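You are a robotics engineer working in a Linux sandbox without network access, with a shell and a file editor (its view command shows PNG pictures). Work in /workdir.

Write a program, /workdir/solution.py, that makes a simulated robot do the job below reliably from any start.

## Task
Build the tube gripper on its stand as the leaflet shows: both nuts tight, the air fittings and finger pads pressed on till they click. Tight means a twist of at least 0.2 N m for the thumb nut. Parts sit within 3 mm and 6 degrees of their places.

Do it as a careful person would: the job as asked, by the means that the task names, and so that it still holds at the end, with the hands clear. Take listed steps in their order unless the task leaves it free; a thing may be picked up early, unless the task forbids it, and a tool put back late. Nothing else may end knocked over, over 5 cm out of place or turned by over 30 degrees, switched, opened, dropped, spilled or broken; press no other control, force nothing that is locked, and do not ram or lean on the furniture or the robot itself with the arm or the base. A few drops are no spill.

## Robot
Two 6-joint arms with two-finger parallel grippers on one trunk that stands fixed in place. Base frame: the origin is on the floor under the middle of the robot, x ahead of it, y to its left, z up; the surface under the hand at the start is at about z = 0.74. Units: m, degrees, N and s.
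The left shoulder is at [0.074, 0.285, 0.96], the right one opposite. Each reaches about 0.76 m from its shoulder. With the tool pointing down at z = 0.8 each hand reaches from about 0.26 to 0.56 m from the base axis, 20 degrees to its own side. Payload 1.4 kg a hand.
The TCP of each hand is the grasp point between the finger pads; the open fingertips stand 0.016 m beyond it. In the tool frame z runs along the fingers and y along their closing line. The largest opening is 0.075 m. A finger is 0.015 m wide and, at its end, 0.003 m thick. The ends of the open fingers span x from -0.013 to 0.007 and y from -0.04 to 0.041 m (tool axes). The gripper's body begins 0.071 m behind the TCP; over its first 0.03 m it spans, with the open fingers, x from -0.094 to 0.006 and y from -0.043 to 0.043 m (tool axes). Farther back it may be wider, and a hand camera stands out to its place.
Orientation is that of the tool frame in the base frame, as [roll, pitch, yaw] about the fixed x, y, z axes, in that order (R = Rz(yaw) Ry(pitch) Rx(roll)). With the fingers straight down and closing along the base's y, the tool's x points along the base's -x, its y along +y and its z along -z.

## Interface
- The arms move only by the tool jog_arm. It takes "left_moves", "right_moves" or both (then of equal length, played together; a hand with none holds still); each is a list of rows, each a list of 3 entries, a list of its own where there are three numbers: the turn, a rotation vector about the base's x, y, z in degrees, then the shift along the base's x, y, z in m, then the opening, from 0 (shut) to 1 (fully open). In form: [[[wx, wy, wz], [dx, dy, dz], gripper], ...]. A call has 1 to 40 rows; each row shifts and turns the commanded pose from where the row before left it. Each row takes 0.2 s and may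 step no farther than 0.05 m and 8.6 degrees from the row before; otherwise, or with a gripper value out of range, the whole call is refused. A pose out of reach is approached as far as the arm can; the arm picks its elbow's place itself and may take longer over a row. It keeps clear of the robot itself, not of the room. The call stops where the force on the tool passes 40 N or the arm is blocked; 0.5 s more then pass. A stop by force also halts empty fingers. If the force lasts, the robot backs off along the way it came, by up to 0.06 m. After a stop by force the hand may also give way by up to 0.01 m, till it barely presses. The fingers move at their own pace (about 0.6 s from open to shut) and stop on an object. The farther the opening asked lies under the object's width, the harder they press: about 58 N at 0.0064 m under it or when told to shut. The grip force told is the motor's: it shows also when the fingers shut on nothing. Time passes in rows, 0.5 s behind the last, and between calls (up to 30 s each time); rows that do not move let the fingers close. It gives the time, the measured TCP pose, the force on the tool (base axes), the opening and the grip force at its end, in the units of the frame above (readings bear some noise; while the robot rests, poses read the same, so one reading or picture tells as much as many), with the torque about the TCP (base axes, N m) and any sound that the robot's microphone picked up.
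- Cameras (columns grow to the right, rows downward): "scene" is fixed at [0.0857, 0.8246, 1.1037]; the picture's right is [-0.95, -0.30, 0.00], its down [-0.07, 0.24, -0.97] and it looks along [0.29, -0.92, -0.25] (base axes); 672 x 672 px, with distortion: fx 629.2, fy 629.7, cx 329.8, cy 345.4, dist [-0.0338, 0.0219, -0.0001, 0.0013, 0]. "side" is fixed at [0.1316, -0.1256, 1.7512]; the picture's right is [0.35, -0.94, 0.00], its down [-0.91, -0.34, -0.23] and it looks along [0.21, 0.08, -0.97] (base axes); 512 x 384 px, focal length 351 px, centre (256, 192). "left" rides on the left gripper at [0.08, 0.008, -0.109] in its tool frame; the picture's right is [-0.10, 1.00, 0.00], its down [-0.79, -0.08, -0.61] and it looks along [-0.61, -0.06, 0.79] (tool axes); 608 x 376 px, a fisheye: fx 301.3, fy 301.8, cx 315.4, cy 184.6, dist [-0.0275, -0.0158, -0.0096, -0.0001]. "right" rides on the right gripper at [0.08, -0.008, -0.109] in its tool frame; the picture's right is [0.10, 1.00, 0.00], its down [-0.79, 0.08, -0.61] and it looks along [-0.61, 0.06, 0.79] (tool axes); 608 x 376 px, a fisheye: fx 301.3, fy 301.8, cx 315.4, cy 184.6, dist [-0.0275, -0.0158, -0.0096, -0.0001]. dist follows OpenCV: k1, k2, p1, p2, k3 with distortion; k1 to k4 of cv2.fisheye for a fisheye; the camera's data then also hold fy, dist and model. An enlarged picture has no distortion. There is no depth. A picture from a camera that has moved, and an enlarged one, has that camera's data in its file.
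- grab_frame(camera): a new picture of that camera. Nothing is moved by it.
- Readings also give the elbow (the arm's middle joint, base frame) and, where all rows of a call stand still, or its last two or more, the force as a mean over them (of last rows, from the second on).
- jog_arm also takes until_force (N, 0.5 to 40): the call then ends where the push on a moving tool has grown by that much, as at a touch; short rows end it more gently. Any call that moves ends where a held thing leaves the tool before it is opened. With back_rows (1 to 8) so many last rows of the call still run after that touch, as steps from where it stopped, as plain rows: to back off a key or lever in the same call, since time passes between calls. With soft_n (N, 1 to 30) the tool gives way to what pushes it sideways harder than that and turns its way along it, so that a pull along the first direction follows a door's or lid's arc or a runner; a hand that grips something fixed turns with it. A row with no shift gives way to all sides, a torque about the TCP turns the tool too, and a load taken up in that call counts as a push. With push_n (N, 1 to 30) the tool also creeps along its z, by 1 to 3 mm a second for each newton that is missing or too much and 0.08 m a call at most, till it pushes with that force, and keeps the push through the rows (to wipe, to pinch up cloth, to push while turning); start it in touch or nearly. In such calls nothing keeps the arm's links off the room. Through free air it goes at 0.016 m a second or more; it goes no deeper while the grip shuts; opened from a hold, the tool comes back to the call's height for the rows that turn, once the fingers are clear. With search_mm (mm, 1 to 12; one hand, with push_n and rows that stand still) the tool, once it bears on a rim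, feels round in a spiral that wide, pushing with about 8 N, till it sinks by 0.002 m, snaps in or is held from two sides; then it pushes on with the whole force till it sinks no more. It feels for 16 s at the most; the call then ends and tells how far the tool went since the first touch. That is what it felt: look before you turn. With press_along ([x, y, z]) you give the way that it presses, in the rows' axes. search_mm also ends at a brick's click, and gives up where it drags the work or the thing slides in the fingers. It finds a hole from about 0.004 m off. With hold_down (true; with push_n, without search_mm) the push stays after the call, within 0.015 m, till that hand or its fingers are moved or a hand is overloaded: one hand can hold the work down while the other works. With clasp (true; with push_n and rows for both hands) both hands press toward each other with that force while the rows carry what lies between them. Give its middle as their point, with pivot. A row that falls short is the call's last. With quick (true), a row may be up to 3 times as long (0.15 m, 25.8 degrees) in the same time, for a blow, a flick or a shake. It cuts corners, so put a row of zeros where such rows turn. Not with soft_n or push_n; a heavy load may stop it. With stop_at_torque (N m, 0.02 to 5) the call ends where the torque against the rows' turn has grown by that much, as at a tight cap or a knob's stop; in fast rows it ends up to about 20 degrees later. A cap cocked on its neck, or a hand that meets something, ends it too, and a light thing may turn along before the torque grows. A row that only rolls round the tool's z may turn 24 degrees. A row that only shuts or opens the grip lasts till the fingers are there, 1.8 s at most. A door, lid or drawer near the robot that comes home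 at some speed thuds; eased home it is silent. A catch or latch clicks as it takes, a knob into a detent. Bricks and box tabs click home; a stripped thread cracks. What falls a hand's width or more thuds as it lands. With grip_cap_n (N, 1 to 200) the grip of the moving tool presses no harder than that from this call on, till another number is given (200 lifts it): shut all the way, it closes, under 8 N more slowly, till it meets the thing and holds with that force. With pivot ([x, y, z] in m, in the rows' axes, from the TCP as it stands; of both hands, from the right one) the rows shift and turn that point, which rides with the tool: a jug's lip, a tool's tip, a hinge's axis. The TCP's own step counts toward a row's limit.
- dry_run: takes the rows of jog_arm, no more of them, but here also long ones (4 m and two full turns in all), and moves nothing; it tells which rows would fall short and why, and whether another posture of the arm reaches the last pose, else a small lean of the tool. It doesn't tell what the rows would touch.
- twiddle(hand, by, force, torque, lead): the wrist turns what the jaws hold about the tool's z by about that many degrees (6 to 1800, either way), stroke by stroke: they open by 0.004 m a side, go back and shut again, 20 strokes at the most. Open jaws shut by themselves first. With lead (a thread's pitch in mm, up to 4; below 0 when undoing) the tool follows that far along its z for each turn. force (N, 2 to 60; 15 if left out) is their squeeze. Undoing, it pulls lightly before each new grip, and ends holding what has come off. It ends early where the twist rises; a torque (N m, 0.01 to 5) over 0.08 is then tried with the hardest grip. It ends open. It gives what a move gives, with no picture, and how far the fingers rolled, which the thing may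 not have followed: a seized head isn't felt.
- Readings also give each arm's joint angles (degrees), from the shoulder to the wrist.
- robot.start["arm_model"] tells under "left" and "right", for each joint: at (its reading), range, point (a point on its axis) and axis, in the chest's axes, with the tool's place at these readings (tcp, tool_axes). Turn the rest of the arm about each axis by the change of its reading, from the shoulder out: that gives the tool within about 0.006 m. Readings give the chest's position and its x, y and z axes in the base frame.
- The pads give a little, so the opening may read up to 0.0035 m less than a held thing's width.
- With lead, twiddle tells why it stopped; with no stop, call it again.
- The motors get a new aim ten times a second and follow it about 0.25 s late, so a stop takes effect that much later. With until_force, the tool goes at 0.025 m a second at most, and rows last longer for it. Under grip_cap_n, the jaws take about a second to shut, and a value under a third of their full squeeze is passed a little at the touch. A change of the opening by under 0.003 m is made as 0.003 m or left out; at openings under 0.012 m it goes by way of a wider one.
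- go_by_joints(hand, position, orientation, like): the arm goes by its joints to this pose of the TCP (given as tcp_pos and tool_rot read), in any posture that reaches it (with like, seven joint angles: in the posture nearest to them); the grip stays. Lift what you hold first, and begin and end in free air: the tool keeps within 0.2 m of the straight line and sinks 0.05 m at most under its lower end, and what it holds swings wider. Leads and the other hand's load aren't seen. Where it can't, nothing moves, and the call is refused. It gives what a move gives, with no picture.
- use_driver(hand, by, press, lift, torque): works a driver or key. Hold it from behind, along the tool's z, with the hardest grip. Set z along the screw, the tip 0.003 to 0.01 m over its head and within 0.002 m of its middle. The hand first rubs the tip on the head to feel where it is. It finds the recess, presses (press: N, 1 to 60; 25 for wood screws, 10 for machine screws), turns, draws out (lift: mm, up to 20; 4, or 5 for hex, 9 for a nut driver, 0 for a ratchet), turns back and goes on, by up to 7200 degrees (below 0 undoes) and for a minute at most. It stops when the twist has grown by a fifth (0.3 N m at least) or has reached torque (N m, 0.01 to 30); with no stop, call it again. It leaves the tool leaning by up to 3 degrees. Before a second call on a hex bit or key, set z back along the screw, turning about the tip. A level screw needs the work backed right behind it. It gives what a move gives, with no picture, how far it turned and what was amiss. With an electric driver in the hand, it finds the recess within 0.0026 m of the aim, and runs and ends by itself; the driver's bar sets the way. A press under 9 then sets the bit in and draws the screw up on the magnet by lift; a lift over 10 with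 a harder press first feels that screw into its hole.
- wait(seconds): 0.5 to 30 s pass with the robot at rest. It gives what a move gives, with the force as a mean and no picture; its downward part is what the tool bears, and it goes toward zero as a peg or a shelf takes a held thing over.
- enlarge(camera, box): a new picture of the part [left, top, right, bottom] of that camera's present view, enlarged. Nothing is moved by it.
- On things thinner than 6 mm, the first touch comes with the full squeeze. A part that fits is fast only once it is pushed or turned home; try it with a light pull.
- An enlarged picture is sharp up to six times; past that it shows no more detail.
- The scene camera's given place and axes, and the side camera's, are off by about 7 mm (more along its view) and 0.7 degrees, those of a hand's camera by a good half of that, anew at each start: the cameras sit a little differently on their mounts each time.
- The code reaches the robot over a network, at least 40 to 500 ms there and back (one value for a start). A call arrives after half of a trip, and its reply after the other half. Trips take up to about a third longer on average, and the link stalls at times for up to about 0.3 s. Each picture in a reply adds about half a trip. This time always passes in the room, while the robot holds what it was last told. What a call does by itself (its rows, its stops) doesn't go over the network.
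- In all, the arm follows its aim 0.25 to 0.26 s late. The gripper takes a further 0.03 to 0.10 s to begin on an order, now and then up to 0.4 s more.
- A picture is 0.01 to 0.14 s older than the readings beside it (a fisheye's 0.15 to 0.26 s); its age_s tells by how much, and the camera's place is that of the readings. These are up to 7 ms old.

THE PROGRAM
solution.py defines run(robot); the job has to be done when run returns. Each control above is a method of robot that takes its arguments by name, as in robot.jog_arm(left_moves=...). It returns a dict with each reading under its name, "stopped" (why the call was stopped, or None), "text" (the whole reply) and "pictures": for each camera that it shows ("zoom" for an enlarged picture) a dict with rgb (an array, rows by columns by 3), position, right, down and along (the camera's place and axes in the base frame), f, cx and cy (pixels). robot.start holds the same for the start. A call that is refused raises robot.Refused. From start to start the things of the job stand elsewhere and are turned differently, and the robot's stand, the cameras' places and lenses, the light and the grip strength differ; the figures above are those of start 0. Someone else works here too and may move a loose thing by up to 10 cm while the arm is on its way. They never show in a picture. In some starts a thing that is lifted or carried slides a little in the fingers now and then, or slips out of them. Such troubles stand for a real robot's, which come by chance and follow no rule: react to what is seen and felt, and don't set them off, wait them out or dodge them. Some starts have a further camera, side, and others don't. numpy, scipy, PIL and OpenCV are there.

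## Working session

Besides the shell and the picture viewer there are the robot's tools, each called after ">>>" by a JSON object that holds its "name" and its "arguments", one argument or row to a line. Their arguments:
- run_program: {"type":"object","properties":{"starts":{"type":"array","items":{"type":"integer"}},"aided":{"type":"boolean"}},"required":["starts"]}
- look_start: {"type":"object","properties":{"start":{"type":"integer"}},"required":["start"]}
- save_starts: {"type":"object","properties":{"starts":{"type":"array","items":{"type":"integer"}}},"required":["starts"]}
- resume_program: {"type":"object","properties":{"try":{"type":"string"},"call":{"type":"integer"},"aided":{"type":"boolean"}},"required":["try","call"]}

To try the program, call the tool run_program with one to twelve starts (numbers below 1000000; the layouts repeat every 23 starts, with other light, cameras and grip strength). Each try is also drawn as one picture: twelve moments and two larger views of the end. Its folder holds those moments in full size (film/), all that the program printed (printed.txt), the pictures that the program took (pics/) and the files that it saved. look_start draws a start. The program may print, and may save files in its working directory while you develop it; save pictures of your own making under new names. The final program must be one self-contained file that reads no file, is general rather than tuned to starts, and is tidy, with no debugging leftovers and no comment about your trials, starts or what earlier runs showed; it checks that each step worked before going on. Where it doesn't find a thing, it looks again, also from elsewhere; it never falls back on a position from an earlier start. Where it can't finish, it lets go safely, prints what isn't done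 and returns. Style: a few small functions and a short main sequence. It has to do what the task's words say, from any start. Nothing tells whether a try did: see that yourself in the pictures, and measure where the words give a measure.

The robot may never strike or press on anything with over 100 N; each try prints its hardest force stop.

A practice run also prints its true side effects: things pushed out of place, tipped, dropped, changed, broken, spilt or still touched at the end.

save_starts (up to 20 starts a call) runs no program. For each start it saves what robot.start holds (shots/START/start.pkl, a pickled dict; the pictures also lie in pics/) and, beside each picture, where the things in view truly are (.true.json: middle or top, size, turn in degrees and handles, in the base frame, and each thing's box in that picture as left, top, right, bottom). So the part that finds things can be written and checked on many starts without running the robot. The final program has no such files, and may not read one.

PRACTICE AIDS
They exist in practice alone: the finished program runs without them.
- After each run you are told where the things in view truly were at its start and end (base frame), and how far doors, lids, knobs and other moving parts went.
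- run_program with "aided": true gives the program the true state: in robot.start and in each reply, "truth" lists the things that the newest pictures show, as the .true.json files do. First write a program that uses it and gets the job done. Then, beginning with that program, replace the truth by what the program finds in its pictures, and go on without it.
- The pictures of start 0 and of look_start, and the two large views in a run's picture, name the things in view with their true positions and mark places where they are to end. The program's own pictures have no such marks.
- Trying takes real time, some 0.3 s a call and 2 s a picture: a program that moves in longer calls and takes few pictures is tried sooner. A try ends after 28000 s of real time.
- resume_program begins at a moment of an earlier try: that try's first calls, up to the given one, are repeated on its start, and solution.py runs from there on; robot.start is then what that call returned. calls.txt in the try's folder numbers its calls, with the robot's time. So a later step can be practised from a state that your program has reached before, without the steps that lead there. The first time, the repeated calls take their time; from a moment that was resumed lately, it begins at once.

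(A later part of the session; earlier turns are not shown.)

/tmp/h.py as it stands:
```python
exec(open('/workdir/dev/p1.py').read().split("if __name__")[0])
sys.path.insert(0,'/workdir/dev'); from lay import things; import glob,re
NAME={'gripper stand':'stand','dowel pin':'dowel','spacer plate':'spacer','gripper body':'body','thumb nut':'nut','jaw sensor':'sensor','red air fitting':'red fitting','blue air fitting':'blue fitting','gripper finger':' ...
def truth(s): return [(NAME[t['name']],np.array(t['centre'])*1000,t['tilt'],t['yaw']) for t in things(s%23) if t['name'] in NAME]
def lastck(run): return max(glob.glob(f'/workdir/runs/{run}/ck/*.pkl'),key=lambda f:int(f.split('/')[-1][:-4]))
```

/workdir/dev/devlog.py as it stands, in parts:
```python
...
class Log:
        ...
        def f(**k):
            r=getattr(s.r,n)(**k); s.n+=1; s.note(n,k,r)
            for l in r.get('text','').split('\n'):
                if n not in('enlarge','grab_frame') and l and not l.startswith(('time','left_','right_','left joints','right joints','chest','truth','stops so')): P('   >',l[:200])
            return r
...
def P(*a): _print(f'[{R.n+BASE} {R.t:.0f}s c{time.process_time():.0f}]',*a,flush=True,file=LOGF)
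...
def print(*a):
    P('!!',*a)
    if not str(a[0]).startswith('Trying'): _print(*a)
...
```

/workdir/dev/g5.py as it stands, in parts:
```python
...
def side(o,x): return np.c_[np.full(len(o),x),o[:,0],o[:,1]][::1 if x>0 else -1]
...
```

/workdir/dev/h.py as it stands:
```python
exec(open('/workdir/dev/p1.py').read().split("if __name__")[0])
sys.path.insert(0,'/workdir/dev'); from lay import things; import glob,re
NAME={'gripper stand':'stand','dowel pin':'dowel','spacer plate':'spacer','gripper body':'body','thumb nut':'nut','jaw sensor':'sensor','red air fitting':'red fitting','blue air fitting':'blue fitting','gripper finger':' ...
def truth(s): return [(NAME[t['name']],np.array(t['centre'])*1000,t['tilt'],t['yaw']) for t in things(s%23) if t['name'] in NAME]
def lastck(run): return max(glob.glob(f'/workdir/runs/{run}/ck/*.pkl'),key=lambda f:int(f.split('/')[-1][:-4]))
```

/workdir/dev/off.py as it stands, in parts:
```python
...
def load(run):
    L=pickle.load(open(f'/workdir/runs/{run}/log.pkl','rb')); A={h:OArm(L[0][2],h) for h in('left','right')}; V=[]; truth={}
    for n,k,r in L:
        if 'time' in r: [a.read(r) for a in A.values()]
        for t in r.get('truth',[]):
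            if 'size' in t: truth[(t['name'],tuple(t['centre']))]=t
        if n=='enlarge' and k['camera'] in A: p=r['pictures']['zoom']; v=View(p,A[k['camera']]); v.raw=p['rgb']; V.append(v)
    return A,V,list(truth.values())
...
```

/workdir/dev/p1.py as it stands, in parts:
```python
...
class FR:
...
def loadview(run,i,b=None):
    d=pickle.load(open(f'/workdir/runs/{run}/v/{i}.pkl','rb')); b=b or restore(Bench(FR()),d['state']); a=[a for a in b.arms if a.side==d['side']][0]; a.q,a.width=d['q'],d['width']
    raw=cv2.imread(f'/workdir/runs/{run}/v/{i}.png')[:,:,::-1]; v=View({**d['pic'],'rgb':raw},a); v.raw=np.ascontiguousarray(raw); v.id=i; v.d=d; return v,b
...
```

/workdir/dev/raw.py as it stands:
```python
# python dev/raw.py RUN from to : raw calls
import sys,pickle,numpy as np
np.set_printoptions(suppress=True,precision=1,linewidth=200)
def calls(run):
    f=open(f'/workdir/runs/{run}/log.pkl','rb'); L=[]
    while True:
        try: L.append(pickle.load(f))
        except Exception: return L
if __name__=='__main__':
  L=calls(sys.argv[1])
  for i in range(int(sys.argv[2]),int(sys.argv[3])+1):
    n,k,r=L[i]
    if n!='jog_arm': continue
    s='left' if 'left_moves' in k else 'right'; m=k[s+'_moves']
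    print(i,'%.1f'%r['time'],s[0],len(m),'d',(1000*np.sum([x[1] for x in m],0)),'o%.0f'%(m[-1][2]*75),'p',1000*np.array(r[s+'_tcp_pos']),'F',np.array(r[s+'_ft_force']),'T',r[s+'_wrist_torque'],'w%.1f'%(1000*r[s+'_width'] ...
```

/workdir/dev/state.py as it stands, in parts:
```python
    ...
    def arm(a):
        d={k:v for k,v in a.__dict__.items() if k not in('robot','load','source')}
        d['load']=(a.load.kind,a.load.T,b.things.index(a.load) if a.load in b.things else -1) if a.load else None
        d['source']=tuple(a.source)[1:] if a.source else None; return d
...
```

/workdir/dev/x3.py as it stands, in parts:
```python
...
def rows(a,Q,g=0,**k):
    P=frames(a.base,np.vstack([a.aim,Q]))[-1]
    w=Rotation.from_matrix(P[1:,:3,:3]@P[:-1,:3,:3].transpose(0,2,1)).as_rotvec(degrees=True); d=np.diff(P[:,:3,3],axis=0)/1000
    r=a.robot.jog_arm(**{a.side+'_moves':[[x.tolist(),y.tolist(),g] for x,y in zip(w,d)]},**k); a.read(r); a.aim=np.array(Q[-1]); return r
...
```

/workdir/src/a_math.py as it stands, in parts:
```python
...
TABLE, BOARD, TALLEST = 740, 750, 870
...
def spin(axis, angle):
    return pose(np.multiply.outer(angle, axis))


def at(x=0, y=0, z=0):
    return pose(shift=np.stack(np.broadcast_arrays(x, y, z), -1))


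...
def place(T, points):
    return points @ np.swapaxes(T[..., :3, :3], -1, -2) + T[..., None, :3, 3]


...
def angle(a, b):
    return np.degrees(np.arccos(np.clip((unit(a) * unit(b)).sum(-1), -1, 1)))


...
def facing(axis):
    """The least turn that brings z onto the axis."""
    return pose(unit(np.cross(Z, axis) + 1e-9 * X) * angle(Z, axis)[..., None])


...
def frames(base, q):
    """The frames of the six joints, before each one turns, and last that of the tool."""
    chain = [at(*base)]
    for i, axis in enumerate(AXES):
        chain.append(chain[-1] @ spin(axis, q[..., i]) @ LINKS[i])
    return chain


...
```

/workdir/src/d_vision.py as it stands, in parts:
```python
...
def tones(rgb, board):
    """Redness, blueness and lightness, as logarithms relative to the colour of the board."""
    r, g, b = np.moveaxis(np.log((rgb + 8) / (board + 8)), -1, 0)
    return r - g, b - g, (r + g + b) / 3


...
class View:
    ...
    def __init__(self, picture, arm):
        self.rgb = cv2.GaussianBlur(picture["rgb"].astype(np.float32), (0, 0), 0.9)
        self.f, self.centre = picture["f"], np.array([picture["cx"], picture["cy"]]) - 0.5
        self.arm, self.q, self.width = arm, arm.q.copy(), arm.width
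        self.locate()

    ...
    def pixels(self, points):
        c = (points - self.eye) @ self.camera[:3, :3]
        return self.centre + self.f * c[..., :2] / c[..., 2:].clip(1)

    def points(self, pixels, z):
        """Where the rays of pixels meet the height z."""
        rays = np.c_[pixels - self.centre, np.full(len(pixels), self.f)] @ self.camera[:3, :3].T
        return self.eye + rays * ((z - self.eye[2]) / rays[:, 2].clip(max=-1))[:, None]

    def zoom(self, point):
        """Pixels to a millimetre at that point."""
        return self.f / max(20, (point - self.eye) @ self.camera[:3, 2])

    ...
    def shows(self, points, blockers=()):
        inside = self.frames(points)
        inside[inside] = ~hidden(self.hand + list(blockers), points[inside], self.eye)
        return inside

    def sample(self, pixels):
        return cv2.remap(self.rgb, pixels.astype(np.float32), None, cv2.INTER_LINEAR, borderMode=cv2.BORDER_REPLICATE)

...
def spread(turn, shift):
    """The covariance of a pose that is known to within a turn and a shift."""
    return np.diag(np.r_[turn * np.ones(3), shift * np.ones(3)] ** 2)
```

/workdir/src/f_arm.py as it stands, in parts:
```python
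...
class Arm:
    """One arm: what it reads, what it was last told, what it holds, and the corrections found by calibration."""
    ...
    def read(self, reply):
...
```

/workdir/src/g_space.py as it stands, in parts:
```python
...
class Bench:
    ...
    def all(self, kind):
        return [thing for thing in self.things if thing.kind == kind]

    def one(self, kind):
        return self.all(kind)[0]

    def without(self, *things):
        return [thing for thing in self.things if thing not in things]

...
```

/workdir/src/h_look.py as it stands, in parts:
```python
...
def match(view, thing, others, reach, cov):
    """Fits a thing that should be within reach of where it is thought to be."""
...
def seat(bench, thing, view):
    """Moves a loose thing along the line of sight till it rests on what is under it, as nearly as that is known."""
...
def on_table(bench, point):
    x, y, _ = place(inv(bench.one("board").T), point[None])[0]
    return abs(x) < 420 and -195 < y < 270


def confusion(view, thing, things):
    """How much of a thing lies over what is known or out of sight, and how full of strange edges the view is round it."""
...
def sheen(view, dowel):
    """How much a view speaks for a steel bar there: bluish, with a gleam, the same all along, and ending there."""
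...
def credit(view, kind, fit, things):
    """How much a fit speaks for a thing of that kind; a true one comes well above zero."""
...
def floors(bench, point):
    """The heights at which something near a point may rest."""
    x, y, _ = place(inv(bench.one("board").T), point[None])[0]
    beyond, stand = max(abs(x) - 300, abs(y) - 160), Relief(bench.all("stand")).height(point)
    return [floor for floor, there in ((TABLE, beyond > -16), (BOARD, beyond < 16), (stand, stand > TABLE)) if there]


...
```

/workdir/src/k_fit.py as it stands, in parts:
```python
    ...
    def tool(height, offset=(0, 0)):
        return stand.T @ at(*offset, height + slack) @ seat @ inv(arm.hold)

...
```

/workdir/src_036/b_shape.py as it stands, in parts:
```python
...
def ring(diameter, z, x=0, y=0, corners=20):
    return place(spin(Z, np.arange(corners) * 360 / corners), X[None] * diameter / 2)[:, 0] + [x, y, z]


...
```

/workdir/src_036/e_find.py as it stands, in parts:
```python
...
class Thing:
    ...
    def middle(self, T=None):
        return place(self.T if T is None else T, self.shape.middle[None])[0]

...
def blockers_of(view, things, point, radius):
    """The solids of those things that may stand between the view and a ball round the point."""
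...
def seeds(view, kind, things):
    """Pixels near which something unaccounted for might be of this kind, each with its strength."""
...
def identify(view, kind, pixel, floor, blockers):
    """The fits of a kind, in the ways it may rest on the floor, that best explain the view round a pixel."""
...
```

View /tmp/m.png

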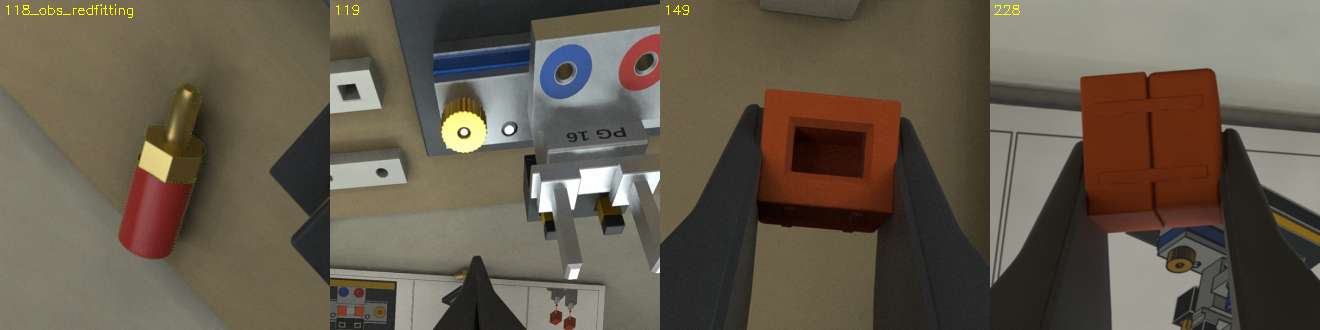

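```bash
cd /workdir; sed -n '60,134p' src/a_math.py; cat > /tmp/t2.py <<'E'
exec(open('/workdir/dev/h.py').read())
from raw import calls
def Q(run,i,side):
    L=calls(run); out=[]
    for j in i:
        r=L[j][2]; a=Arm(FR(),side); a.read(r); out.append((j,a.q.round().tolist()))
    print(run,out); return a.q
Q('037_start25',[848,851],'right'); Q('037_start1',[1046,1049],'left'); Q('037_start15',[541,542],'right'); Q('037_start15',[495,496],'left')
v,b=loadview('037_start11',118); a=v.arm; t=b.one('red fitting'); f=match(v,t,b.without(t),8,spread(3,4)); print(t.middle(),t.middle(f.T)); t.T=f.T; seat(b,t,v); print(t.middle(), t.T[:3,2])
for j in (645,647,648):
    q=Q('037_start11',[j],'left'); T=a.tool(q); tips=np.array([[x,y,16] for y in(-14.4,14.4) for x in(-6.7,6)]); print(place(T,tips).round(1).tolist(), place(inv(t.T)@T,tips).round(1).tolist())
E
python /tmp/t2.py
```

```text
    """The 6-vector that leads from pose A to pose B, in the axes of A."""
    D = inv(A) @ B
    return np.concatenate([Rotation.from_matrix(D[..., :3, :3]).as_rotvec(degrees=True), D[..., :3, 3]], -1)


def place(T, points):
    return points @ np.swapaxes(T[..., :3, :3], -1, -2) + T[..., None, :3, 3]


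def unit(v):
    return v / (norm(v, axis=-1, keepdims=True) + 1e-12)


def angle(a, b):
    return np.degrees(np.arccos(np.clip((unit(a) * unit(b)).sum(-1), -1, 1)))


def heading(v):
    return np.degrees(np.arctan2(v[..., 1], v[..., 0]))


def facing(axis):
    """The least turn that brings z onto the axis."""
    return pose(unit(np.cross(Z, axis) + 1e-9 * X) * angle(Z, axis)[..., None])


def downward(yaw, pitch=0, roll=0):
    """The tool pointing down, leaning by pitch towards the heading yaw, with its camera behind it."""
    return spin(Z, yaw) @ spin(X, roll) @ spin(Y, 180 - np.asarray(pitch))


def lifted(T, height):
    """Tool poses raised by a height in the plane of the fingers, which so slide past what lies between them."""
    closing = T[..., :3, 1]
    up = Z - closing * closing[..., 2:].clip(-0.7, 0.7)
    return pose(shift=np.asarray(height)[..., None] * up / up[..., 2:]) @ T


# ---------------------------------------------------------------- kinematics

AXES = np.array([Z, Y, Y, Y, X, Z])
LINKS = at(*np.array([[20, 0, 0], [0, 0, 264], [-60, 0, 245], [0, 0, 73.9], [0, 0, 0], [44.1, 0, 166.5]]).T)
LOW, HIGH = np.array([[-148, -88, 2, -88, -88, -118], [148, 118, 175, 88, 88, 118]])
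STIFFNESS = np.radians([80e3, 80e3, 80e3, 10e3, 10e3, 10e3])


def frames(base, q):
    """The frames of the six joints, before each one turns, and last that of the tool."""
    chain = [at(*base)]
    for i, axis in enumerate(AXES):
        chain.append(chain[-1] @ spin(axis, q[..., i]) @ LINKS[i])
    return chain


def joints(base, T):
    """The joint angles for tool poses; not a number where the arm is too short."""
    wrist = T[..., :3, :] @ [-44.1, 0, -166.5, 1] - base
    yaw = heading(wrist)
    R = spin(Z, -yaw) @ T
    pitch, side = np.arctan2(R[..., 0, 2], R[..., 2, 2]) % (2 * np.pi), np.arcsin(-R[..., 1, 2].clip(-1, 1))
    roll = heading((spin(X, -np.degrees(side)) @ spin(Y, -np.degrees(pitch)) @ R)[..., 0])
    r, z = norm(wrist[..., :2], axis=-1) - 20 - 73.9 * np.sin(pitch), wrist[..., 2] - 73.9 * np.cos(pitch)
    upper, fore = 264, np.hypot(60, 245)
    cosine = (r * r + z * z - upper ** 2 - fore ** 2) / (2 * upper * fore)
    bend = np.arccos(np.where(abs(cosine) < 1, cosine, np.nan))
    shoulder = np.arctan2(r, z) - np.arctan2(fore * np.sin(bend), upper + fore * np.cos(bend))
    elbow = bend + np.arctan2(60, 245)
    return np.stack([yaw, *np.degrees([shoulder, elbow, pitch - shoulder - elbow, side]), roll], -1)


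def leeway(q):
    """Degrees to the nearest joint limit; those to the stretched elbow are worth less."""
    return np.nan_to_num(np.minimum(np.minimum(q - LOW, HIGH - q).min(-1), 0.5 * (q[..., 2] - 23)), nan=-99)


037_start25 [(848, [15.0, 35.0, 118.0, 6.0, -47.0, 110.0]), (851, [14.0, 34.0, 117.0, 7.0, -49.0, 110.0])]
037_start1 [(1046, [-20.0, 81.0, 21.0, 48.0, -35.0, -40.0]), (1049, [-30.0, 57.0, 76.0, 3.0, -31.0, -25.0])]
037_start15 [(541, [30.0, 75.0, 28.0, 59.0, -31.0, 107.0]), (542, [29.0, 75.0, 29.0, 59.0, -32.0, 108.0])]
037_start15 [(495, [-5.0, 34.0, 107.0, 39.0, 51.0, 86.0]), (496, [-20.0, 15.0, 145.0, -29.0, 5.0, -0.0])]
[617.6  92.8 759.6] [616.6  92.4 761.4]
[617.4  92.3 760.1] [ 0.9  0.4 -0. ]
037_start11 [(645, [-11.0, 80.0, 28.0, 49.0, 18.0, -59.0])]
[[647.1, 96.1, 768.6], [638.0, 87.2, 768.7], [629.0, 114.4, 755.7], [619.9, 105.6, 755.9]] [[-9.1, -6.2, 48.0], [-9.5, -11.4, 36.3], [5.4, 16.4, 37.5], [5.0, 11.3, 25.9]]
037_start11 [(647, [-11.0, 79.0, 30.0, 48.0, 18.0, -59.0])]
[[647.4, 97.1, 768.8], [638.3, 88.2, 768.9], [629.1, 115.4, 755.9], [620.1, 106.4, 756.0]] [[-9.3, -5.3, 48.6], [-9.6, -10.5, 37.0], [5.2, 17.2, 38.0], [4.9, 12.0, 26.4]]
037_start11 [(648, [-11.0, 78.0, 31.0, 47.0, 18.0, -59.0])]
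[[649.6, 95.1, 774.5], [640.6, 86.2, 774.5], [631.6, 113.2, 761.2], [622.6, 104.3, 761.2]] [[-15.1, -7.6, 49.9], [-15.4, -12.8, 38.4], [-0.2, 14.7, 39.6], [-0.5, 9.5, 28.0]]
```

```bash
cd /workdir; for s in 1 5 19 23; do echo == $s; python - <<E
exec(open('/workdir/dev/h.py').read())
print([(t[1].tolist(),t[2]) for t in truth($s) if t[0]=='dowel'])
E
grep -E "inspect dowel|plan dowel|Trying|plan_haul|DONE dowel" runs/037_start$s/log.txt | awk -F'[][ ]' '$2<720' | cut -c1-130 | head -24; done
```

```text
== 1
[([385.0, -43.0, 766.0], 0), ([329.0, 16.0, 756.0], 0)]
[161 328s c103] inspect dowel True v 50 [702.7 515.2 750.9] moved 17.3 tilt 90.0 sup 0.58 col 1.00 credit 0.33
[164 331s c104] inspect dowel False v 51 [700.2 528.3 750.5] moved 0.0 tilt 3.0 sup 0.40 col 1.00 credit -0.38
[167 335s c104] inspect dowel False v 52 [687.1 522.4 764.4] moved 0.0 tilt 6.0 sup 0.40 col 1.00 credit -0.38
[170 340s c105] inspect dowel True v 53 [388.  -45.7 769.8] moved 3.2 tilt 1.0 sup 0.81 col 1.00 credit 0.36
[199 395s c123] plan_haul now 8.8 cost 4.6 (-1, 150) 40 []
[215 425s c126] plan_haul now 5.2 cost 1.3 (1, 210) 60 []
[238 455s c131] !! Trying again: no grip gets the dowel to its place
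[241 463s c143] plan dowel [388. -46. 770.] left skew [-0. -0. -0.] w 8 open 24.0 24.0 tilt 16.0 15.0 q [-37.  53.  77.  49.  13. 
[274 521s c144] DONE dowel failures 1 66s
[302 564s c151] inspect dowel False v 82 [ 645.2 -101.   745. ] moved 0.0 tilt 89.0 sup 0.53 col 1.00 credit -0.50
[331 613s c158] inspect dowel False v 91 [348.3 -67.3 755.4] moved 0.0 tilt 90.0 sup 0.48 col 1.00 credit 0.09
[335 622s c159] inspect dowel False v 92 [392.9 499.8 752.6] moved 0.0 tilt 96.0 sup 0.35 col 1.00 credit -0.61
[364 671s c164] inspect dowel False v 101 [352.5 -62.3 750.7] moved 0.0 tilt 89.0 sup 0.41 col 1.00 credit -0.69
[392 713s c170] inspect dowel False v 110 [342.2 -61.7 743.6] moved 0.0 tilt 93.0 sup 0.81 col 1.00 credit 0.43
[395 716s c171] inspect dowel False v 111 [351.6 -65.2 754.2] moved 0.0 tilt 86.0 sup 0.45 col 1.00 credit 0.10
[424 762s c176] inspect dowel False v 120 [347.6 -68.  754.5] moved 0.0 tilt 89.0 sup 0.45 col 1.00 credit 0.07
[427 767s c177] inspect dowel False v 121 [569.5 -84.1 750.4] moved 0.0 tilt 89.0 sup 0.15 col 1.00 credit -1.11
[430 770s c177] inspect dowel False v 122 [ 541.8 -101.8  745.8] moved 0.0 tilt 96.0 sup 0.38 col 1.00 credit -0.59
[430 770s c177] !! Trying again: no dowel is to be seen
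[459 818s c183] inspect dowel False v 131 [354.3   0.3 756. ] moved 0.0 tilt 4.0 sup 0.28 col 1.00 credit -0.24
[465 825s c185] inspect dowel True v 133 [334.1  14.3 757.9] moved 12.3 tilt 0.0 sup 0.86 col 1.00 credit 0.31
[465 825s c192] plan dowel [334.  14. 758.] left skew [ 0. -0. -0.] w 8 open 24.0 24.0 tilt 0.0 0.0 q [-53.  42.  97.  42.  -2.  8
[497 882s c194] DONE dowel failures 1 361s
[691 1292s c216] !! Trying again: the stand is not where it was
== 5
[([698.0, 259.0, 756.0], 0), ([379.0, -27.0, 766.0], 0)]
[155 288s c85] inspect dowel True v 48 [695.5 257.4 759.1] moved 14.4 tilt 1.0 sup 0.70 col 1.00 credit 0.43
[187 338s c93] plan_haul now 5.2 cost 0.8 (1, 160) 120 ['pad']
[232 402s c104] plan dowel [695. 257. 759.] left skew [ 0.  0. -0.] w 8 open 24.0 24.0 tilt 45.0 45.0 q [ 1. 70. 52. 16. 21. 15.] 
[266 447s c105] DONE dowel failures 0 45s
[296 487s c112] inspect dowel False v 79 [592.7 484.3 764.7] moved 0.9 tilt 95.0 sup 0.21 col 1.00 credit -0.39
[324 529s c117] inspect dowel False v 88 [ 674.4 -100.2  740.5] moved 0.0 tilt 90.0 sup 0.45 col 1.00 credit -0.67
[406 665s c137] inspect dowel False v 113 [517.5 483.4 746.2] moved 0.0 tilt 90.0 sup 0.00 col 0.00 credit -0.72
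[410 674s c137] inspect dowel False v 114 [362.5 -64.6 767.2] moved 0.0 tilt 1.0 sup 0.20 col 1.00 credit -0.45
[410 674s c137] !! Trying again: no dowel is to be seen
[439 721s c143] inspect dowel False v 123 [673.  -99.4 741.4] moved 0.0 tilt 90.0 sup 0.57 col 1.00 credit -0.52
[520 849s c159] inspect dowel False v 148 [670.5 -96.  741. ] moved 0.0 tilt 90.0 sup 0.56 col 1.00 credit -0.65
[523 854s c159] inspect dowel False v 149 [362.8 -64.2 767. ] moved 0.0 tilt 4.0 sup 0.19 col 1.00 credit -0.27
[549 892s c166] !! Trying again: no dowel is to be seen
[630 1026s c186] inspect dowel False v 182 [362.7 -65.3 766.8] moved 0.0 tilt 3.0 sup 0.19 col 1.00 credit -0.48
[685 1111s c197] inspect dowel True v 199 [367.6 -28.8 766.6] moved 2.6 tilt 1.0 sup 0.76 col 1.00 credit 0.27
[685 1111s c207] plan dowel [368. -29. 767.] left skew [-0.  0. -0.] w 8 open 24.0 24.0 tilt 1.0 0.0 q [-40.  51.  78.  51.   2. -
[718 1165s c209] DONE dowel failures 2 718s
== 19
[([668.0, -86.0, 756.0], 0), ([322.0, 15.0, 756.0], 0)]
[161 319s c90] inspect dowel True v 49 [655.1 -95.9 758.7] moved 6.6 tilt 0.0 sup 0.80 col 1.00 credit 0.28
[170 332s c93] inspect dowel True v 52 [651.8 -94.3 760.3] moved 8.4 tilt 1.0 sup 0.86 col 1.00 credit 0.11
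[174 343s c94] inspect dowel False v 53 [453.8 363.1 757.9] moved 0.0 tilt 81.0 sup 0.42 col 1.00 credit -0.25
[207 410s c115] inspect dowel False v 63 [ 555.1 -291.5  748.3] moved 0.0 tilt 90.0 sup 0.07 col 1.00 credit -2.07
[210 413s c116] inspect dowel False v 64 [ 556.2 -272.4  750.3] moved 0.0 tilt 86.0 sup 0.04 col 1.00 credit -1.22
[213 417s c117] inspect dowel False v 65 [343.6 -78.3 749.8] moved 0.0 tilt 92.0 sup 0.63 col 1.00 credit -0.08
[216 421s c117] inspect dowel False v 66 [ 343.2 -121.6  765. ] moved 0.0 tilt 2.0 sup 0.09 col 1.00 credit -0.38
[216 421s c118] plan_haul now 4.7 cost 1.0 (1, 160) 100 ['pad', 'nut']
[289 524s c131] plan dowel [655. -96. 759.] right skew [0. 0. 0.] w 8 open 24.0 24.0 tilt 45.0 45.0 q [20. 63. 65.  2.  4.  9.] [4
[324 582s c133] DONE dowel failures 0 57s
[378 666s c146] inspect dowel False v 98 [ 556.5 -270.4  749.3] moved 0.0 tilt 86.0 sup 0.05 col 1.00 credit -1.81
[381 669s c146] inspect dowel False v 99 [ 556.8 -255.4  747.6] moved 0.0 tilt 87.0 sup 0.08 col 1.00 credit -1.76
[384 672s c147] inspect dowel False v 100 [ 555.5 -286.1  755.5] moved 0.0 tilt 86.0 sup 0.13 col 1.00 credit -1.79
[414 723s c154] inspect dowel False v 109 [489.8 406.  758.3] moved 0.0 tilt 1.0 sup 0.19 col 1.00 credit -0.72
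[443 768s c161] inspect dowel False v 118 [363.3 398.7 744.4] moved 0.0 tilt 90.0 sup 0.50 col 1.00 credit -0.25
[446 773s c162] inspect dowel True v 119 [306.7  14.3 756.5] moved 2.7 tilt 1.0 sup 0.81 col 1.00 credit 0.29
[446 773s c169] plan dowel [307.  14. 757.] left skew [-0.  0.  0.] w 8 open 24.0 24.0 tilt 1.0 0.0 q [-46.  44.  91.  42.  -0. -2
[479 822s c171] DONE dowel failures 0 240s
[561 933s c183] !! Trying again: the left arm stopped: stopped in row 5 (left hand): the held thing left the tool; the commanded p
== 23
[([244.0, -126.0, 766.0], 0), ([472.0, -125.0, 766.0], 0)]
[156 351s c103] inspect dowel False v 48 [ 544.6 -231.8  744.3] moved 0.0 tilt 90.0 sup 0.00 col 0.00 credit -0.75
[159 357s c103] inspect dowel False v 49 [ 228.8 -161.1  743.1] moved 0.0 tilt 90.0 sup 0.83 col 1.00 credit 0.03
[162 360s c104] inspect dowel False v 50 [ 239.2 -209.3  752.7] moved 0.0 tilt 85.0 sup 0.55 col 1.00 credit -0.14
[193 423s c109] inspect dowel True v 59 [ 234.9 -128.1  766.6] moved 12.5 tilt 1.0 sup 0.83 col 1.00 credit 0.38
[196 428s c110] inspect dowel False v 60 [ 464.9 -126.6  764. ] moved 0.0 tilt 1.0 sup 0.84 col 1.00 credit -0.08
[199 432s c111] inspect dowel False v 61 [ 452.1 -372.3  743.1] moved 0.0 tilt 90.0 sup 0.06 col 1.00 credit -0.91
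[202 437s c111] inspect dowel False v 62 [ 239.5 -220.8  757.6] moved 0.0 tilt 2.0 sup 0.18 col 1.00 credit -0.29
[202 437s c117] plan dowel [ 235. -128.  767.] left skew [-0.  0. -0.] w 8 open 24.0 24.0 tilt 16.0 15.0 q [-57.  61.  62.  60.  1
[237 497s c119] DONE dowel failures 0 60s
[265 544s c127] inspect dowel False v 77 [ 545.4 -231.4  743.7] moved 0.0 tilt 90.0 sup 0.83 col 1.00 credit 0.08
[296 610s c134] inspect dowel True v 86 [ 463.7 -128.   768.1] moved 5.1 tilt 0.0 sup 0.87 col 1.00 credit 0.27
[296 610s c139] plan dowel [ 464. -128.  768.] right skew [-0. -0.  0.] w 8 open 24.0 24.0 tilt 0.0 0.0 q [ 26.  55.  68.  54.  -2
[328 658s c141] DONE dowel failures 0 161s
```

```bash
cd /workdir; cat > /tmp/t3.py <<'E'
exec(open('/workdir/dev/h.py').read())
from multiprocessing import Pool
def one(args):
    run,i,p=args; p=np.array(p,float)
    v,b=loadview(run,i)
    if not b.all('board') or v.zoom(p)>3 or not v.frames(p[None])[0]: return None
    px=v.pixels(p[None])[0]; S=sorted(seeds(v,'dowel',b.things),key=lambda s:-s[0])
    d=[norm(s[1]-px)/v.zoom(p) for s in S]; k=int(np.argmin(d)) if d else -1
    fits=identify(v,'dowel',px,p[2]-16,blockers_of(v,b.things,p,40)); cr=[(round(credit(v,'dowel',f,b.things),2),round(f.support,2),round(sheen(v,Thing('dowel',f.T)),2),int(angle(f.T[:3,2],Z)),int(norm(Thing('dowel',f.T).middle()-p))) for f in fits[:3]]
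    z=v.zoom(p); c=cv2.getRectSubPix(v.raw,(int(60*z),int(60*z)),tuple(px.astype(float))); c=cv2.resize(c,(150,150)); cv2.putText(c,f'{run[9:]}:{i}',(2,12),0,0.45,(255,255,0))
    return f'{run[4:]} v{i} {v.arm.side[0]} slant {angle(v.eye-p,Z):.0f} z {z:.1f} shown {v.shows(p[None])[0]*1} ont {on_table(b,p)*1} seed {k}/{len(S)} d {d[k] if d else -1:.0f} cue {S[k][0] if d else 0:.2f} {max(cr,default=None)}',c
jobs=[('037_start1',i,(334,14,757)) for i in range(20,131)]+[('037_start5',i,(367.6,-28.8,766.6)) for i in range(20,199)]+[('037_start19',i,(306.7,14.3,756.5)) for i in range(20,119)]
with Pool(8) as P: R=[r for r in P.map(one,jobs) if r]
for r in R: print(r[0].replace('np.float64','').replace('np.float32',''))
ims=[r[1] for r in R]; ims+=[np.zeros_like(ims[0])]*(-len(ims)%10)
cv2.imwrite('/tmp/m.png',np.vstack([np.hstack(ims[i:i+10]) for i in range(0,len(ims),10)])[:,:,::-1])
E
nproc; time python /tmp/t3.py | cut -c1-120
```

```text
2
start1 v26 l slant 27 z 2.1 shown 1 ont 1 seed 11/93 d 8 cue 1.58 ((-0.47), (0.58), (-0.19), 3, 2)
start1 v29 r slant 30 z 2.1 shown 1 ont 1 seed 10/138 d 10 cue 1.75 ((-0.09), (0.77), (-0.0), 0, 3)
start1 v58 l slant 11 z 2.4 shown 1 ont 1 seed 2/113 d 6 cue 1.78 ((-0.2), (0.67), (-0.01), 0, 2)
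start1 v61 r slant 34 z 1.7 shown 1 ont 1 seed 10/139 d 6 cue 1.36 ((-0.14), (0.63), (-0.02), 5, 3)
start1 v78 l slant 27 z 2.1 shown 1 ont 1 seed 5/109 d 9 cue 1.61 ((-0.51), (0.54), (-0.2), 3, 3)
start1 v81 l slant 10 z 2.7 shown 1 ont 1 seed 4/98 d 5 cue 1.62 ((-0.09), (0.77), (-0.0), 0, 2)
start1 v87 l slant 11 z 2.4 shown 1 ont 1 seed 9/107 d 4 cue 1.51 ((-0.18), (0.68), (-0.0), 0, 2)
start1 v90 r slant 34 z 1.7 shown 1 ont 1 seed 12/138 d 3 cue 1.38 ((-0.14), (0.63), (-0.03), 5, 3)
start1 v97 l slant 29 z 1.9 shown 1 ont 1 seed 8/117 d 7 cue 1.38 ((-0.41), (0.58), (-0.18), 2, 2)
start1 v100 r slant 18 z 2.4 shown 1 ont 1 seed 5/151 d 6 cue 1.72 ((-0.12), (0.7), (-0.0), 0, 3)
start1 v106 l slant 19 z 2.1 shown 1 ont 1 seed 2/113 d 8 cue 1.72 ((-0.61), (0.49), (-0.35), 91, 20)
start1 v109 r slant 34 z 1.9 shown 1 ont 1 seed 9/138 d 1 cue 1.44 ((-0.17), (0.64), (-0.0), 5, 4)
start1 v116 l slant 15 z 2.2 shown 1 ont 1 seed 4/151 d 3 cue 1.70 ((-0.18), (0.66), (-0.0), 4, 4)
start1 v119 r slant 42 z 1.5 shown 0 ont 1 seed 3/164 d 16 cue 1.50 ((-1.41), 0, (-0.19), 0, 8)
start1 v127 l slant 11 z 2.4 shown 1 ont 1 seed 2/114 d 5 cue 1.72 ((-0.21), (0.67), (-0.01), 0, 2)
start1 v130 r slant 34 z 1.7 shown 1 ont 1 seed 10/149 d 6 cue 1.45 ((-0.06), (0.68), (-0.0), 6, 3)
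start5 v29 r slant 23 z 2.3 shown 1 ont 1 seed 5/111 d 10 cue 1.84 ((-0.08), (0.6), (-0.0), 3, 2)
start5 v53 l slant 20 z 2.5 shown 1 ont 1 seed 8/171 d 0 cue 1.58 ((-0.42), (0.7), (-0.3), 90, 15)
start5 v56 r slant 27 z 1.9 shown 1 ont 1 seed 3/125 d 10 cue 1.59 ((-0.09), (0.64), (0.03), 3, 1)
start5 v77 l slant 20 z 2.4 shown 1 ont 1 seed 3/173 d 14 cue 1.97 ((-0.33), (0.49), (-0.08), 3, 1)
start5 v84 l slant 19 z 2.5 shown 1 ont 1 seed 5/165 d 2 cue 1.60 ((-0.38), (0.74), (-0.3), 90, 16)
start5 v87 r slant 27 z 1.9 shown 1 ont 1 seed 1/128 d 23 cue 1.90 ((-0.36), (0.6), (-0.27), 88, 13)
start5 v93 l slant 37 z 1.7 shown 1 ont 1 seed 1/164 d 9 cue 1.56 ((-0.03), (0.59), (0.04), 93, 14)
start5 v96 r slant 15 z 2.3 shown 1 ont 1 seed 5/151 d 7 cue 1.60 ((-0.02), (0.68), (-0.0), 0, 0)
start5 v101 l slant 29 z 2.0 shown 1 ont 1 seed 2/183 d 12 cue 1.88 ((-0.52), (0.48), (-0.2), 4, 9)
start5 v104 r slant 29 z 2.0 shown 1 ont 1 seed 2/127 d 11 cue 1.72 ((-0.06), (0.63), (-0.0), 4, 1)
start5 v109 l slant 19 z 2.2 shown 1 ont 1 seed 6/188 d 9 cue 1.57 ((-0.08), (0.66), (-0.0), 3, 1)
start5 v112 r slant 37 z 1.7 shown 0 ont 1 seed 87/123 d 24 cue 0.38 ((-2.31), 0, (-1.09), 89, 20)
start5 v119 l slant 20 z 2.5 shown 1 ont 1 seed 3/172 d 1 cue 1.56 ((-0.34), (0.75), (-0.28), 90, 16)
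start5 v122 r slant 27 z 1.9 shown 1 ont 1 seed 1/126 d 23 cue 1.88 ((-0.53), (0.58), (-0.29), 88, 20)
start5 v128 l slant 37 z 1.7 shown 1 ont 1 seed 1/161 d 10 cue 1.70 ((-0.21), (0.61), (-0.12), 3, 1)
start5 v131 r slant 15 z 2.3 shown 1 ont 1 seed 7/151 d 6 cue 1.63 ((-0.07), (0.64), (-0.0), 5, 1)
start5 v136 l slant 28 z 1.9 shown 1 ont 1 seed 1/174 d 12 cue 1.98 ((-0.78), (0.49), (-0.43), 89, 20)
start5 v139 r slant 29 z 2.0 shown 1 ont 1 seed 2/131 d 12 cue 1.79 ((-0.23), (0.57), (-0.09), 94, 15)
start5 v144 l slant 19 z 2.2 shown 1 ont 1 seed 0/189 d 17 cue 2.11 ((-0.11), (0.62), (-0.0), 4, 1)
start5 v147 r slant 36 z 1.7 shown 0 ont 1 seed 51/120 d 16 cue 0.66 ((-1.28), (0.44), (-0.57), 90, 16)
start5 v154 l slant 25 z 2.0 shown 1 ont 1 seed 1/195 d 8 cue 1.82 ((-0.31), (0.6), (-0.18), 3, 0)
start5 v162 l slant 36 z 1.7 shown 1 ont 1 seed 1/149 d 9 cue 1.79 ((-0.12), (0.61), (0.01), 3, 1)
start5 v165 r slant 15 z 2.3 shown 1 ont 1 seed 6/151 d 5 cue 1.54 ((-0.11), (0.6), (-0.0), 1, 1)
start5 v170 l slant 29 z 2.0 shown 1 ont 1 seed 1/167 d 12 cue 1.95 ((-0.29), (0.51), (-0.13), 91, 12)
start5 v173 r slant 29 z 2.0 shown 1 ont 1 seed 2/136 d 16 cue 1.78 ((0.01), (0.68), (-0.0), 0, 0)
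start5 v178 l slant 20 z 2.2 shown 1 ont 1 seed 5/197 d 5 cue 1.57 ((-0.1), (0.62), (-0.0), 4, 1)
start5 v181 r slant 37 z 1.7 shown 0 ont 1 seed 52/128 d 26 cue 0.65 ((-2.85), 0, (-1.63), 89, 16)
start5 v187 l slant 26 z 2.0 shown 1 ont 1 seed 2/207 d 8 cue 1.73 ((-0.26), (0.64), (-0.2), 3, 1)
start5 v194 l slant 40 z 1.7 shown 1 ont 1 seed 1/188 d 13 cue 1.67 ((-0.19), (0.59), (-0.12), 92, 15)
start5 v195 l slant 31 z 2.0 shown 1 ont 1 seed 1/184 d 14 cue 1.95 ((-0.13), (0.53), (0.03), 4, 0)
start5 v198 r slant 38 z 1.8 shown 1 ont 1 seed 1/154 d 8 cue 1.64 ((0.2), (0.67), (0.15), 0, 0)
start19 v26 l slant 21 z 2.4 shown 1 ont 1 seed 13/95 d 8 cue 1.50 ((-0.13), (0.65), (-0.11), 2, 1)
start19 v58 l slant 15 z 2.5 shown 1 ont 1 seed 6/95 d 9 cue 1.65 ((-0.06), (0.66), (-0.0), 3, 1)
start19 v86 l slant 21 z 2.4 shown 1 ont 1 seed 4/97 d 2 cue 1.40 ((-0.12), (0.66), (-0.12), 2, 0)
start19 v94 l slant 16 z 2.5 shown 1 ont 1 seed 4/85 d 8 cue 1.60 ((-0.1), (0.62), (-0.0), 3, 2)
start19 v97 r slant 44 z 1.5 shown 1 ont 1 seed 10/110 d 7 cue 1.40 ((-0.38), (0.87), (-0.5), 0, 2)
start19 v104 l slant 38 z 1.7 shown 1 ont 1 seed 4/108 d 8 cue 1.38 ((-0.04), (0.78), (-0.16), 1, 1)
start19 v105 l slant 25 z 2.2 shown 1 ont 1 seed 4/105 d 4 cue 1.44 ((-0.05), (0.67), (-0.18), 2, 0)
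start19 v113 l slant 28 z 2.0 shown 1 ont 1 seed 3/109 d 4 cue 1.39 ((-0.17), (0.72), (-0.17), 3, 0)
start19 v114 l slant 13 z 2.6 shown 1 ont 1 seed 6/102 d 8 cue 1.49 ((0.06), (0.73), (-0.0), 2, 0)
real	0m7.948s
user	0m13.487s
sys	0m1.514s
```

View /tmp/m.png

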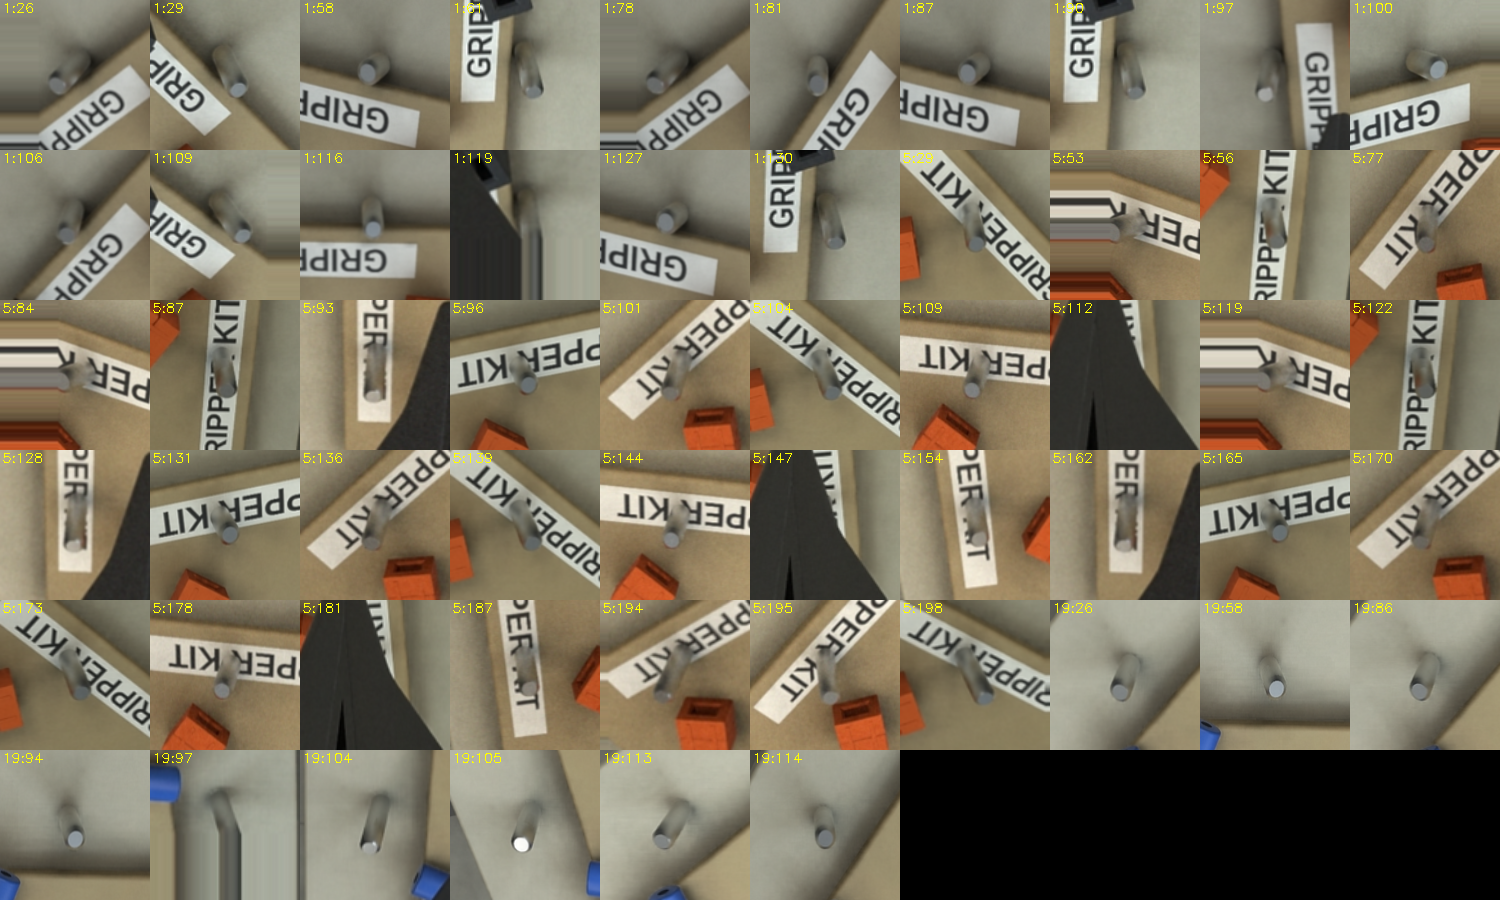

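```bash
cd /workdir; cat > dev/dw3.py <<'E'
exec(open('/workdir/dev/h.py').read())
from multiprocessing import Pool
def disc(view,t):
    top=place(t.T,np.array([[0,0,0],[0,0,32.]])); top=top[top[:,2].argmax()]
    u=ring(2,0,corners=16)@facing(view.eye-top)[:3,:3].T
    pts=top+np.array([0.7,1.8,5.5,7])[:,None,None]*np.array([ring(2,0,corners=16)]*2+[u]*2)
    red,blue,light=tones(view.sample(view.pixels(pts)),view.arm.board_colour)
    return blue[:2].mean(),blue[:2].mean()-np.median(blue[2:]),light[:2].mean()-np.median(light[2:]),light[:2].std(),red[:2].mean()
def one(run):
    s=int(run.split('start')[1]); txt=open(f'/workdir/runs/{run}/log.txt').read()
    ids=[int(x) for x in re.findall(r'inspect (?:dowel|finger) \w+ v (\d+)',txt)]
    first=min(int(x) for x in re.findall(r'inspect [a-z ]+ \w+ v (\d+)',txt))
    _,b=loadview(run,max([int(x) for x in re.findall(r'inspect finger True v (\d+)',txt)[:2]])+1); b.things=[t for t in b.things if t.kind!='dowel']
    V=[]
    for i in range(18,first):
        v,b0=loadview(run,i,b)
        if 'board' in [t.kind for t in loadview(run,i)[1].things] and v.f/330<3: V.append(v)
    V=V[:8]; tr=truth(s); st=[t for t in tr if t[0]=='stand'][0]; M=b.one('stand').T@inv(at(*st[1][:2],781)@spin(Z,st[3])@at(0,10.2,0))
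    P=[(place(M,t[1][None])[0],t[2]) for t in tr if t[0]=='dowel']
    cues=[(cue,view,pixel,view.points(pixel[None],BOARD+10)[0]) for view in V for cue,pixel in seeds(view,'dowel',b.things)]
    cues=sorted((c for c in cues if on_table(b,c[3])),key=lambda c:-c[0]); rows=[]
    for rank,(cue,view,pixel,point) in enumerate(cues[:100]):
        for f in identify(view,'dowel',pixel,np.mean(floors(b,point)[:2]),blockers_of(view,b.things,point,40))[:3]:
            t=Thing('dowel',f.T); up=abs(f.T[2,2])>0.9
            k=[j for j,(p,tilt) in enumerate(P) if norm((t.middle()-p)[:2])<(14 if up else 16) and up==(tilt<20 or tilt>160)]
            rows.append(dict(run=run,v=view.id,rank=rank,mid=t.middle(),up=up,true=k[0] if k else -1,sup=f.support,conf=confusion(view,t,b.things),sheen=sheen(view,t),credit=credit(view,'dowel',f,b.things),disc=disc(view,t)))
    return run,P,len(V),rows
if __name__=='__main__':
    runs=[d.split('/')[-1] for d in glob.glob('/workdir/runs/03[67]_start*')]
    with Pool(2) as p: R=p.map(one,runs)
    pickle.dump(R,open('/tmp/dw3.pkl','wb'))
E
time python dev/dw3.py; cat > /tmp/t4.py <<'E'
import pickle,numpy as np
np.set_printoptions(suppress=True,precision=2,linewidth=200)
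R=pickle.load(open('/tmp/dw3.pkl','rb')); A=[r for x in R for r in x[3]]
print(len(A), [(x[2],[int(p[1]) for p in x[1]]) for x in R])
for up in (True,False):
  for tr in (True,False):
    S=[r for r in A if r['up']==up and (r['true']>=0)==tr and r['sup']>0.5]
    F=np.array([[r['rank'],r['sup'],*r['conf'],r['sheen'],r['credit'],*r['disc']] for r in S])
    print('up',up,'true',tr,len(S),'rank sup overlap clutter sheen credit blue dblue dlight std red'); print(np.percentile(F,[5,25,50,75,95],axis=0) if len(S) else '')
E
python /tmp/t4.py
```

```text
5748 [(8, [0, 0]), (8, [0, 0]), (8, [0, 0]), (8, [0, 0]), (8, [0, 0]), (8, [0, 0]), (8, [0, 0]), (8, [0, 90]), (8, [90, 0]), (8, [0, 0]), (8, [0, 0]), (8, [0, 0]), (8, [0, 0]), (8, [0, 0]), (8, [0, 0]), (8, [0, 0]), (8, [0, 0]), (8, [0, 0]), (8, [0, 0]), (8, [0, 0]), (8, [90, 0]), (8, [0, 0]), (8, [0, 0]), (8, [0, 0])]
up True true True 157 rank sup overlap clutter sheen credit blue dblue dlight std red
[[12.8   0.6   0.    0.21 -0.37 -0.39  0.12  0.04 -0.34  0.   -0.16]
 [23.    0.67  0.    0.28 -0.03  0.09  0.24  0.12 -0.02  0.01 -0.14]
 [31.    0.72  0.    0.32  0.    0.2   0.26  0.22  0.26  0.01 -0.12]
 [41.    0.77  0.    0.4   0.    0.29  0.29  0.26  0.49  0.03 -0.1 ]
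 [59.    0.84  0.63  0.5   0.08  0.37  0.31  0.29  0.76  0.1  -0.03]]
up True true False 125 rank sup overlap clutter sheen credit blue dblue dlight std red
[[ 4.    0.51  0.    0.2  -0.96 -1.47 -0.06 -0.03 -0.54  0.01 -0.14]
 [12.    0.53  0.    0.37 -0.47 -0.58  0.14  0.   -0.18  0.03 -0.11]
 [26.    0.56  0.    0.5  -0.14 -0.33  0.21  0.   -0.09  0.09 -0.1 ]
 [51.    0.62  0.37  0.56 -0.05 -0.18  0.23  0.01  0.01  0.25 -0.06]
 [90.6   0.81  1.    0.68  0.11  0.13  0.28  0.17  0.15  0.32  0.02]]
up False true True 7 rank sup overlap clutter sheen credit blue dblue dlight std red
[[ 7.4   0.51  0.    0.24 -0.15 -0.32  0.   -0.01 -0.4   0.   -0.11]
 [14.5   0.52  0.    0.29 -0.08 -0.24  0.01 -0.01 -0.06  0.01 -0.09]
 [16.    0.53  0.    0.49 -0.02  0.04  0.03 -0.01  0.    0.03 -0.01]
 [32.5   0.53  0.    0.56  0.03  0.05  0.16 -0.    0.01  0.14 -0.01]
 [50.5   0.54  0.15  0.58  0.12  0.06  0.23  0.06  0.02  0.32  0.  ]]
up False true False 1093 rank sup overlap clutter sheen credit blue dblue dlight std red
[[ 3.    0.51  0.    0.19 -1.3  -1.73 -0.16 -0.14 -0.49  0.   -0.33]
 [20.    0.54  0.    0.29 -0.72 -0.88  0.   -0.01 -0.16  0.01 -0.1 ]
 [43.    0.59  0.1   0.38 -0.47 -0.57  0.08 -0.   -0.01  0.04 -0.05]
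 [68.    0.68  0.62  0.5  -0.26 -0.35  0.21  0.01  0.03  0.11  0.  ]
 [93.    0.86  1.    0.65  0.03  0.05  0.27  0.11  0.41  0.37  0.05]]
real	1m5.802s
user	2m5.847s
sys	0m1.919s
```

```bash
cd /workdir; cat > /tmp/t4.py <<'E'
import pickle,numpy as np
np.set_printoptions(suppress=True,precision=2,linewidth=200)
R=pickle.load(open('/tmp/dw3.pkl','rb'))
def ramp(v,a,b): return np.clip((v-a)/(b-a),0,1)
def cap(r):
    blue,db,dl,std,red=r['disc']
    return r['up']*(0.35*ramp(max(db,dl/5),0.03,0.11)*ramp(std,0.12,0.05)*ramp(blue,0.1,0.2)-0.1)
for name,f in (('old',lambda r:r['credit']),('new',lambda r:r['credit']+cap(r))):
    out=[];fa=[]
    for run,P,n,rows in R:
        rows=[r for r in rows if r['rank']<60]
        best=[max([f(r) for r in rows if r['true']==j],default=-9) for j in (0,1)]
        F=sorted([r for r in rows if r['true']<0 and min(np.linalg.norm((r['mid']-p[0])[:2]) for p in P)>30],key=lambda r:-f(r)); 
        out+=[(round(float(b),2),run[2:3]+':'+run[9:],int(P[j][1])) for j,b in enumerate(best)]; fa.append(round(float(f(F[0])),2))
    print(name,sorted(out)[:16]); print('  best false',sorted(fa)[::-1])
E
python /tmp/t4.py
```

```text
old [(-0.65, '7:23', 0), (-0.46, '7:5', 0), (-0.17, '6:18', 90), (-0.17, '6:8', 0), (-0.17, '7:1', 0), (-0.14, '7:19', 0), (-0.1, '7:23', 0), (-0.0, '6:14', 0), (0.03, '6:16', 0), (0.03, '6:7', 0), (0.09, '6:0', 0), (0.12, '6:10', 90), (0.12, '6:3', 0), (0.12, '7:11', 0), (0.12, '7:15', 0), (0.14, '7:4', 0)]
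  best false [0.39, 0.38, 0.23, 0.17, 0.15, 0.14, 0.14, 0.14, 0.13, 0.12, 0.11, 0.11, 0.04, 0.04, 0.04, -0.07, -0.09, -0.1, -0.12, -0.13, -0.14, -0.14, -0.15, -0.23]
new [(-0.75, '7:23', 0), (-0.56, '7:5', 0), (-0.17, '6:18', 90), (0.08, '6:8', 0), (0.08, '7:1', 0), (0.08, '7:19', 0), (0.08, '7:23', 0), (0.12, '6:10', 90), (0.24, '7:17', 90), (0.25, '6:14', 0), (0.28, '6:16', 0), (0.28, '6:7', 0), (0.34, '6:0', 0), (0.37, '6:3', 0), (0.37, '7:11', 0), (0.37, '7:15', 0)]
  best false [0.53, 0.39, 0.37, 0.23, 0.19, 0.17, 0.15, 0.14, 0.14, 0.11, 0.11, 0.04, 0.04, 0.04, -0.06, -0.07, -0.09, -0.09, -0.14, -0.14, -0.16, -0.18, -0.23, -0.24]
```

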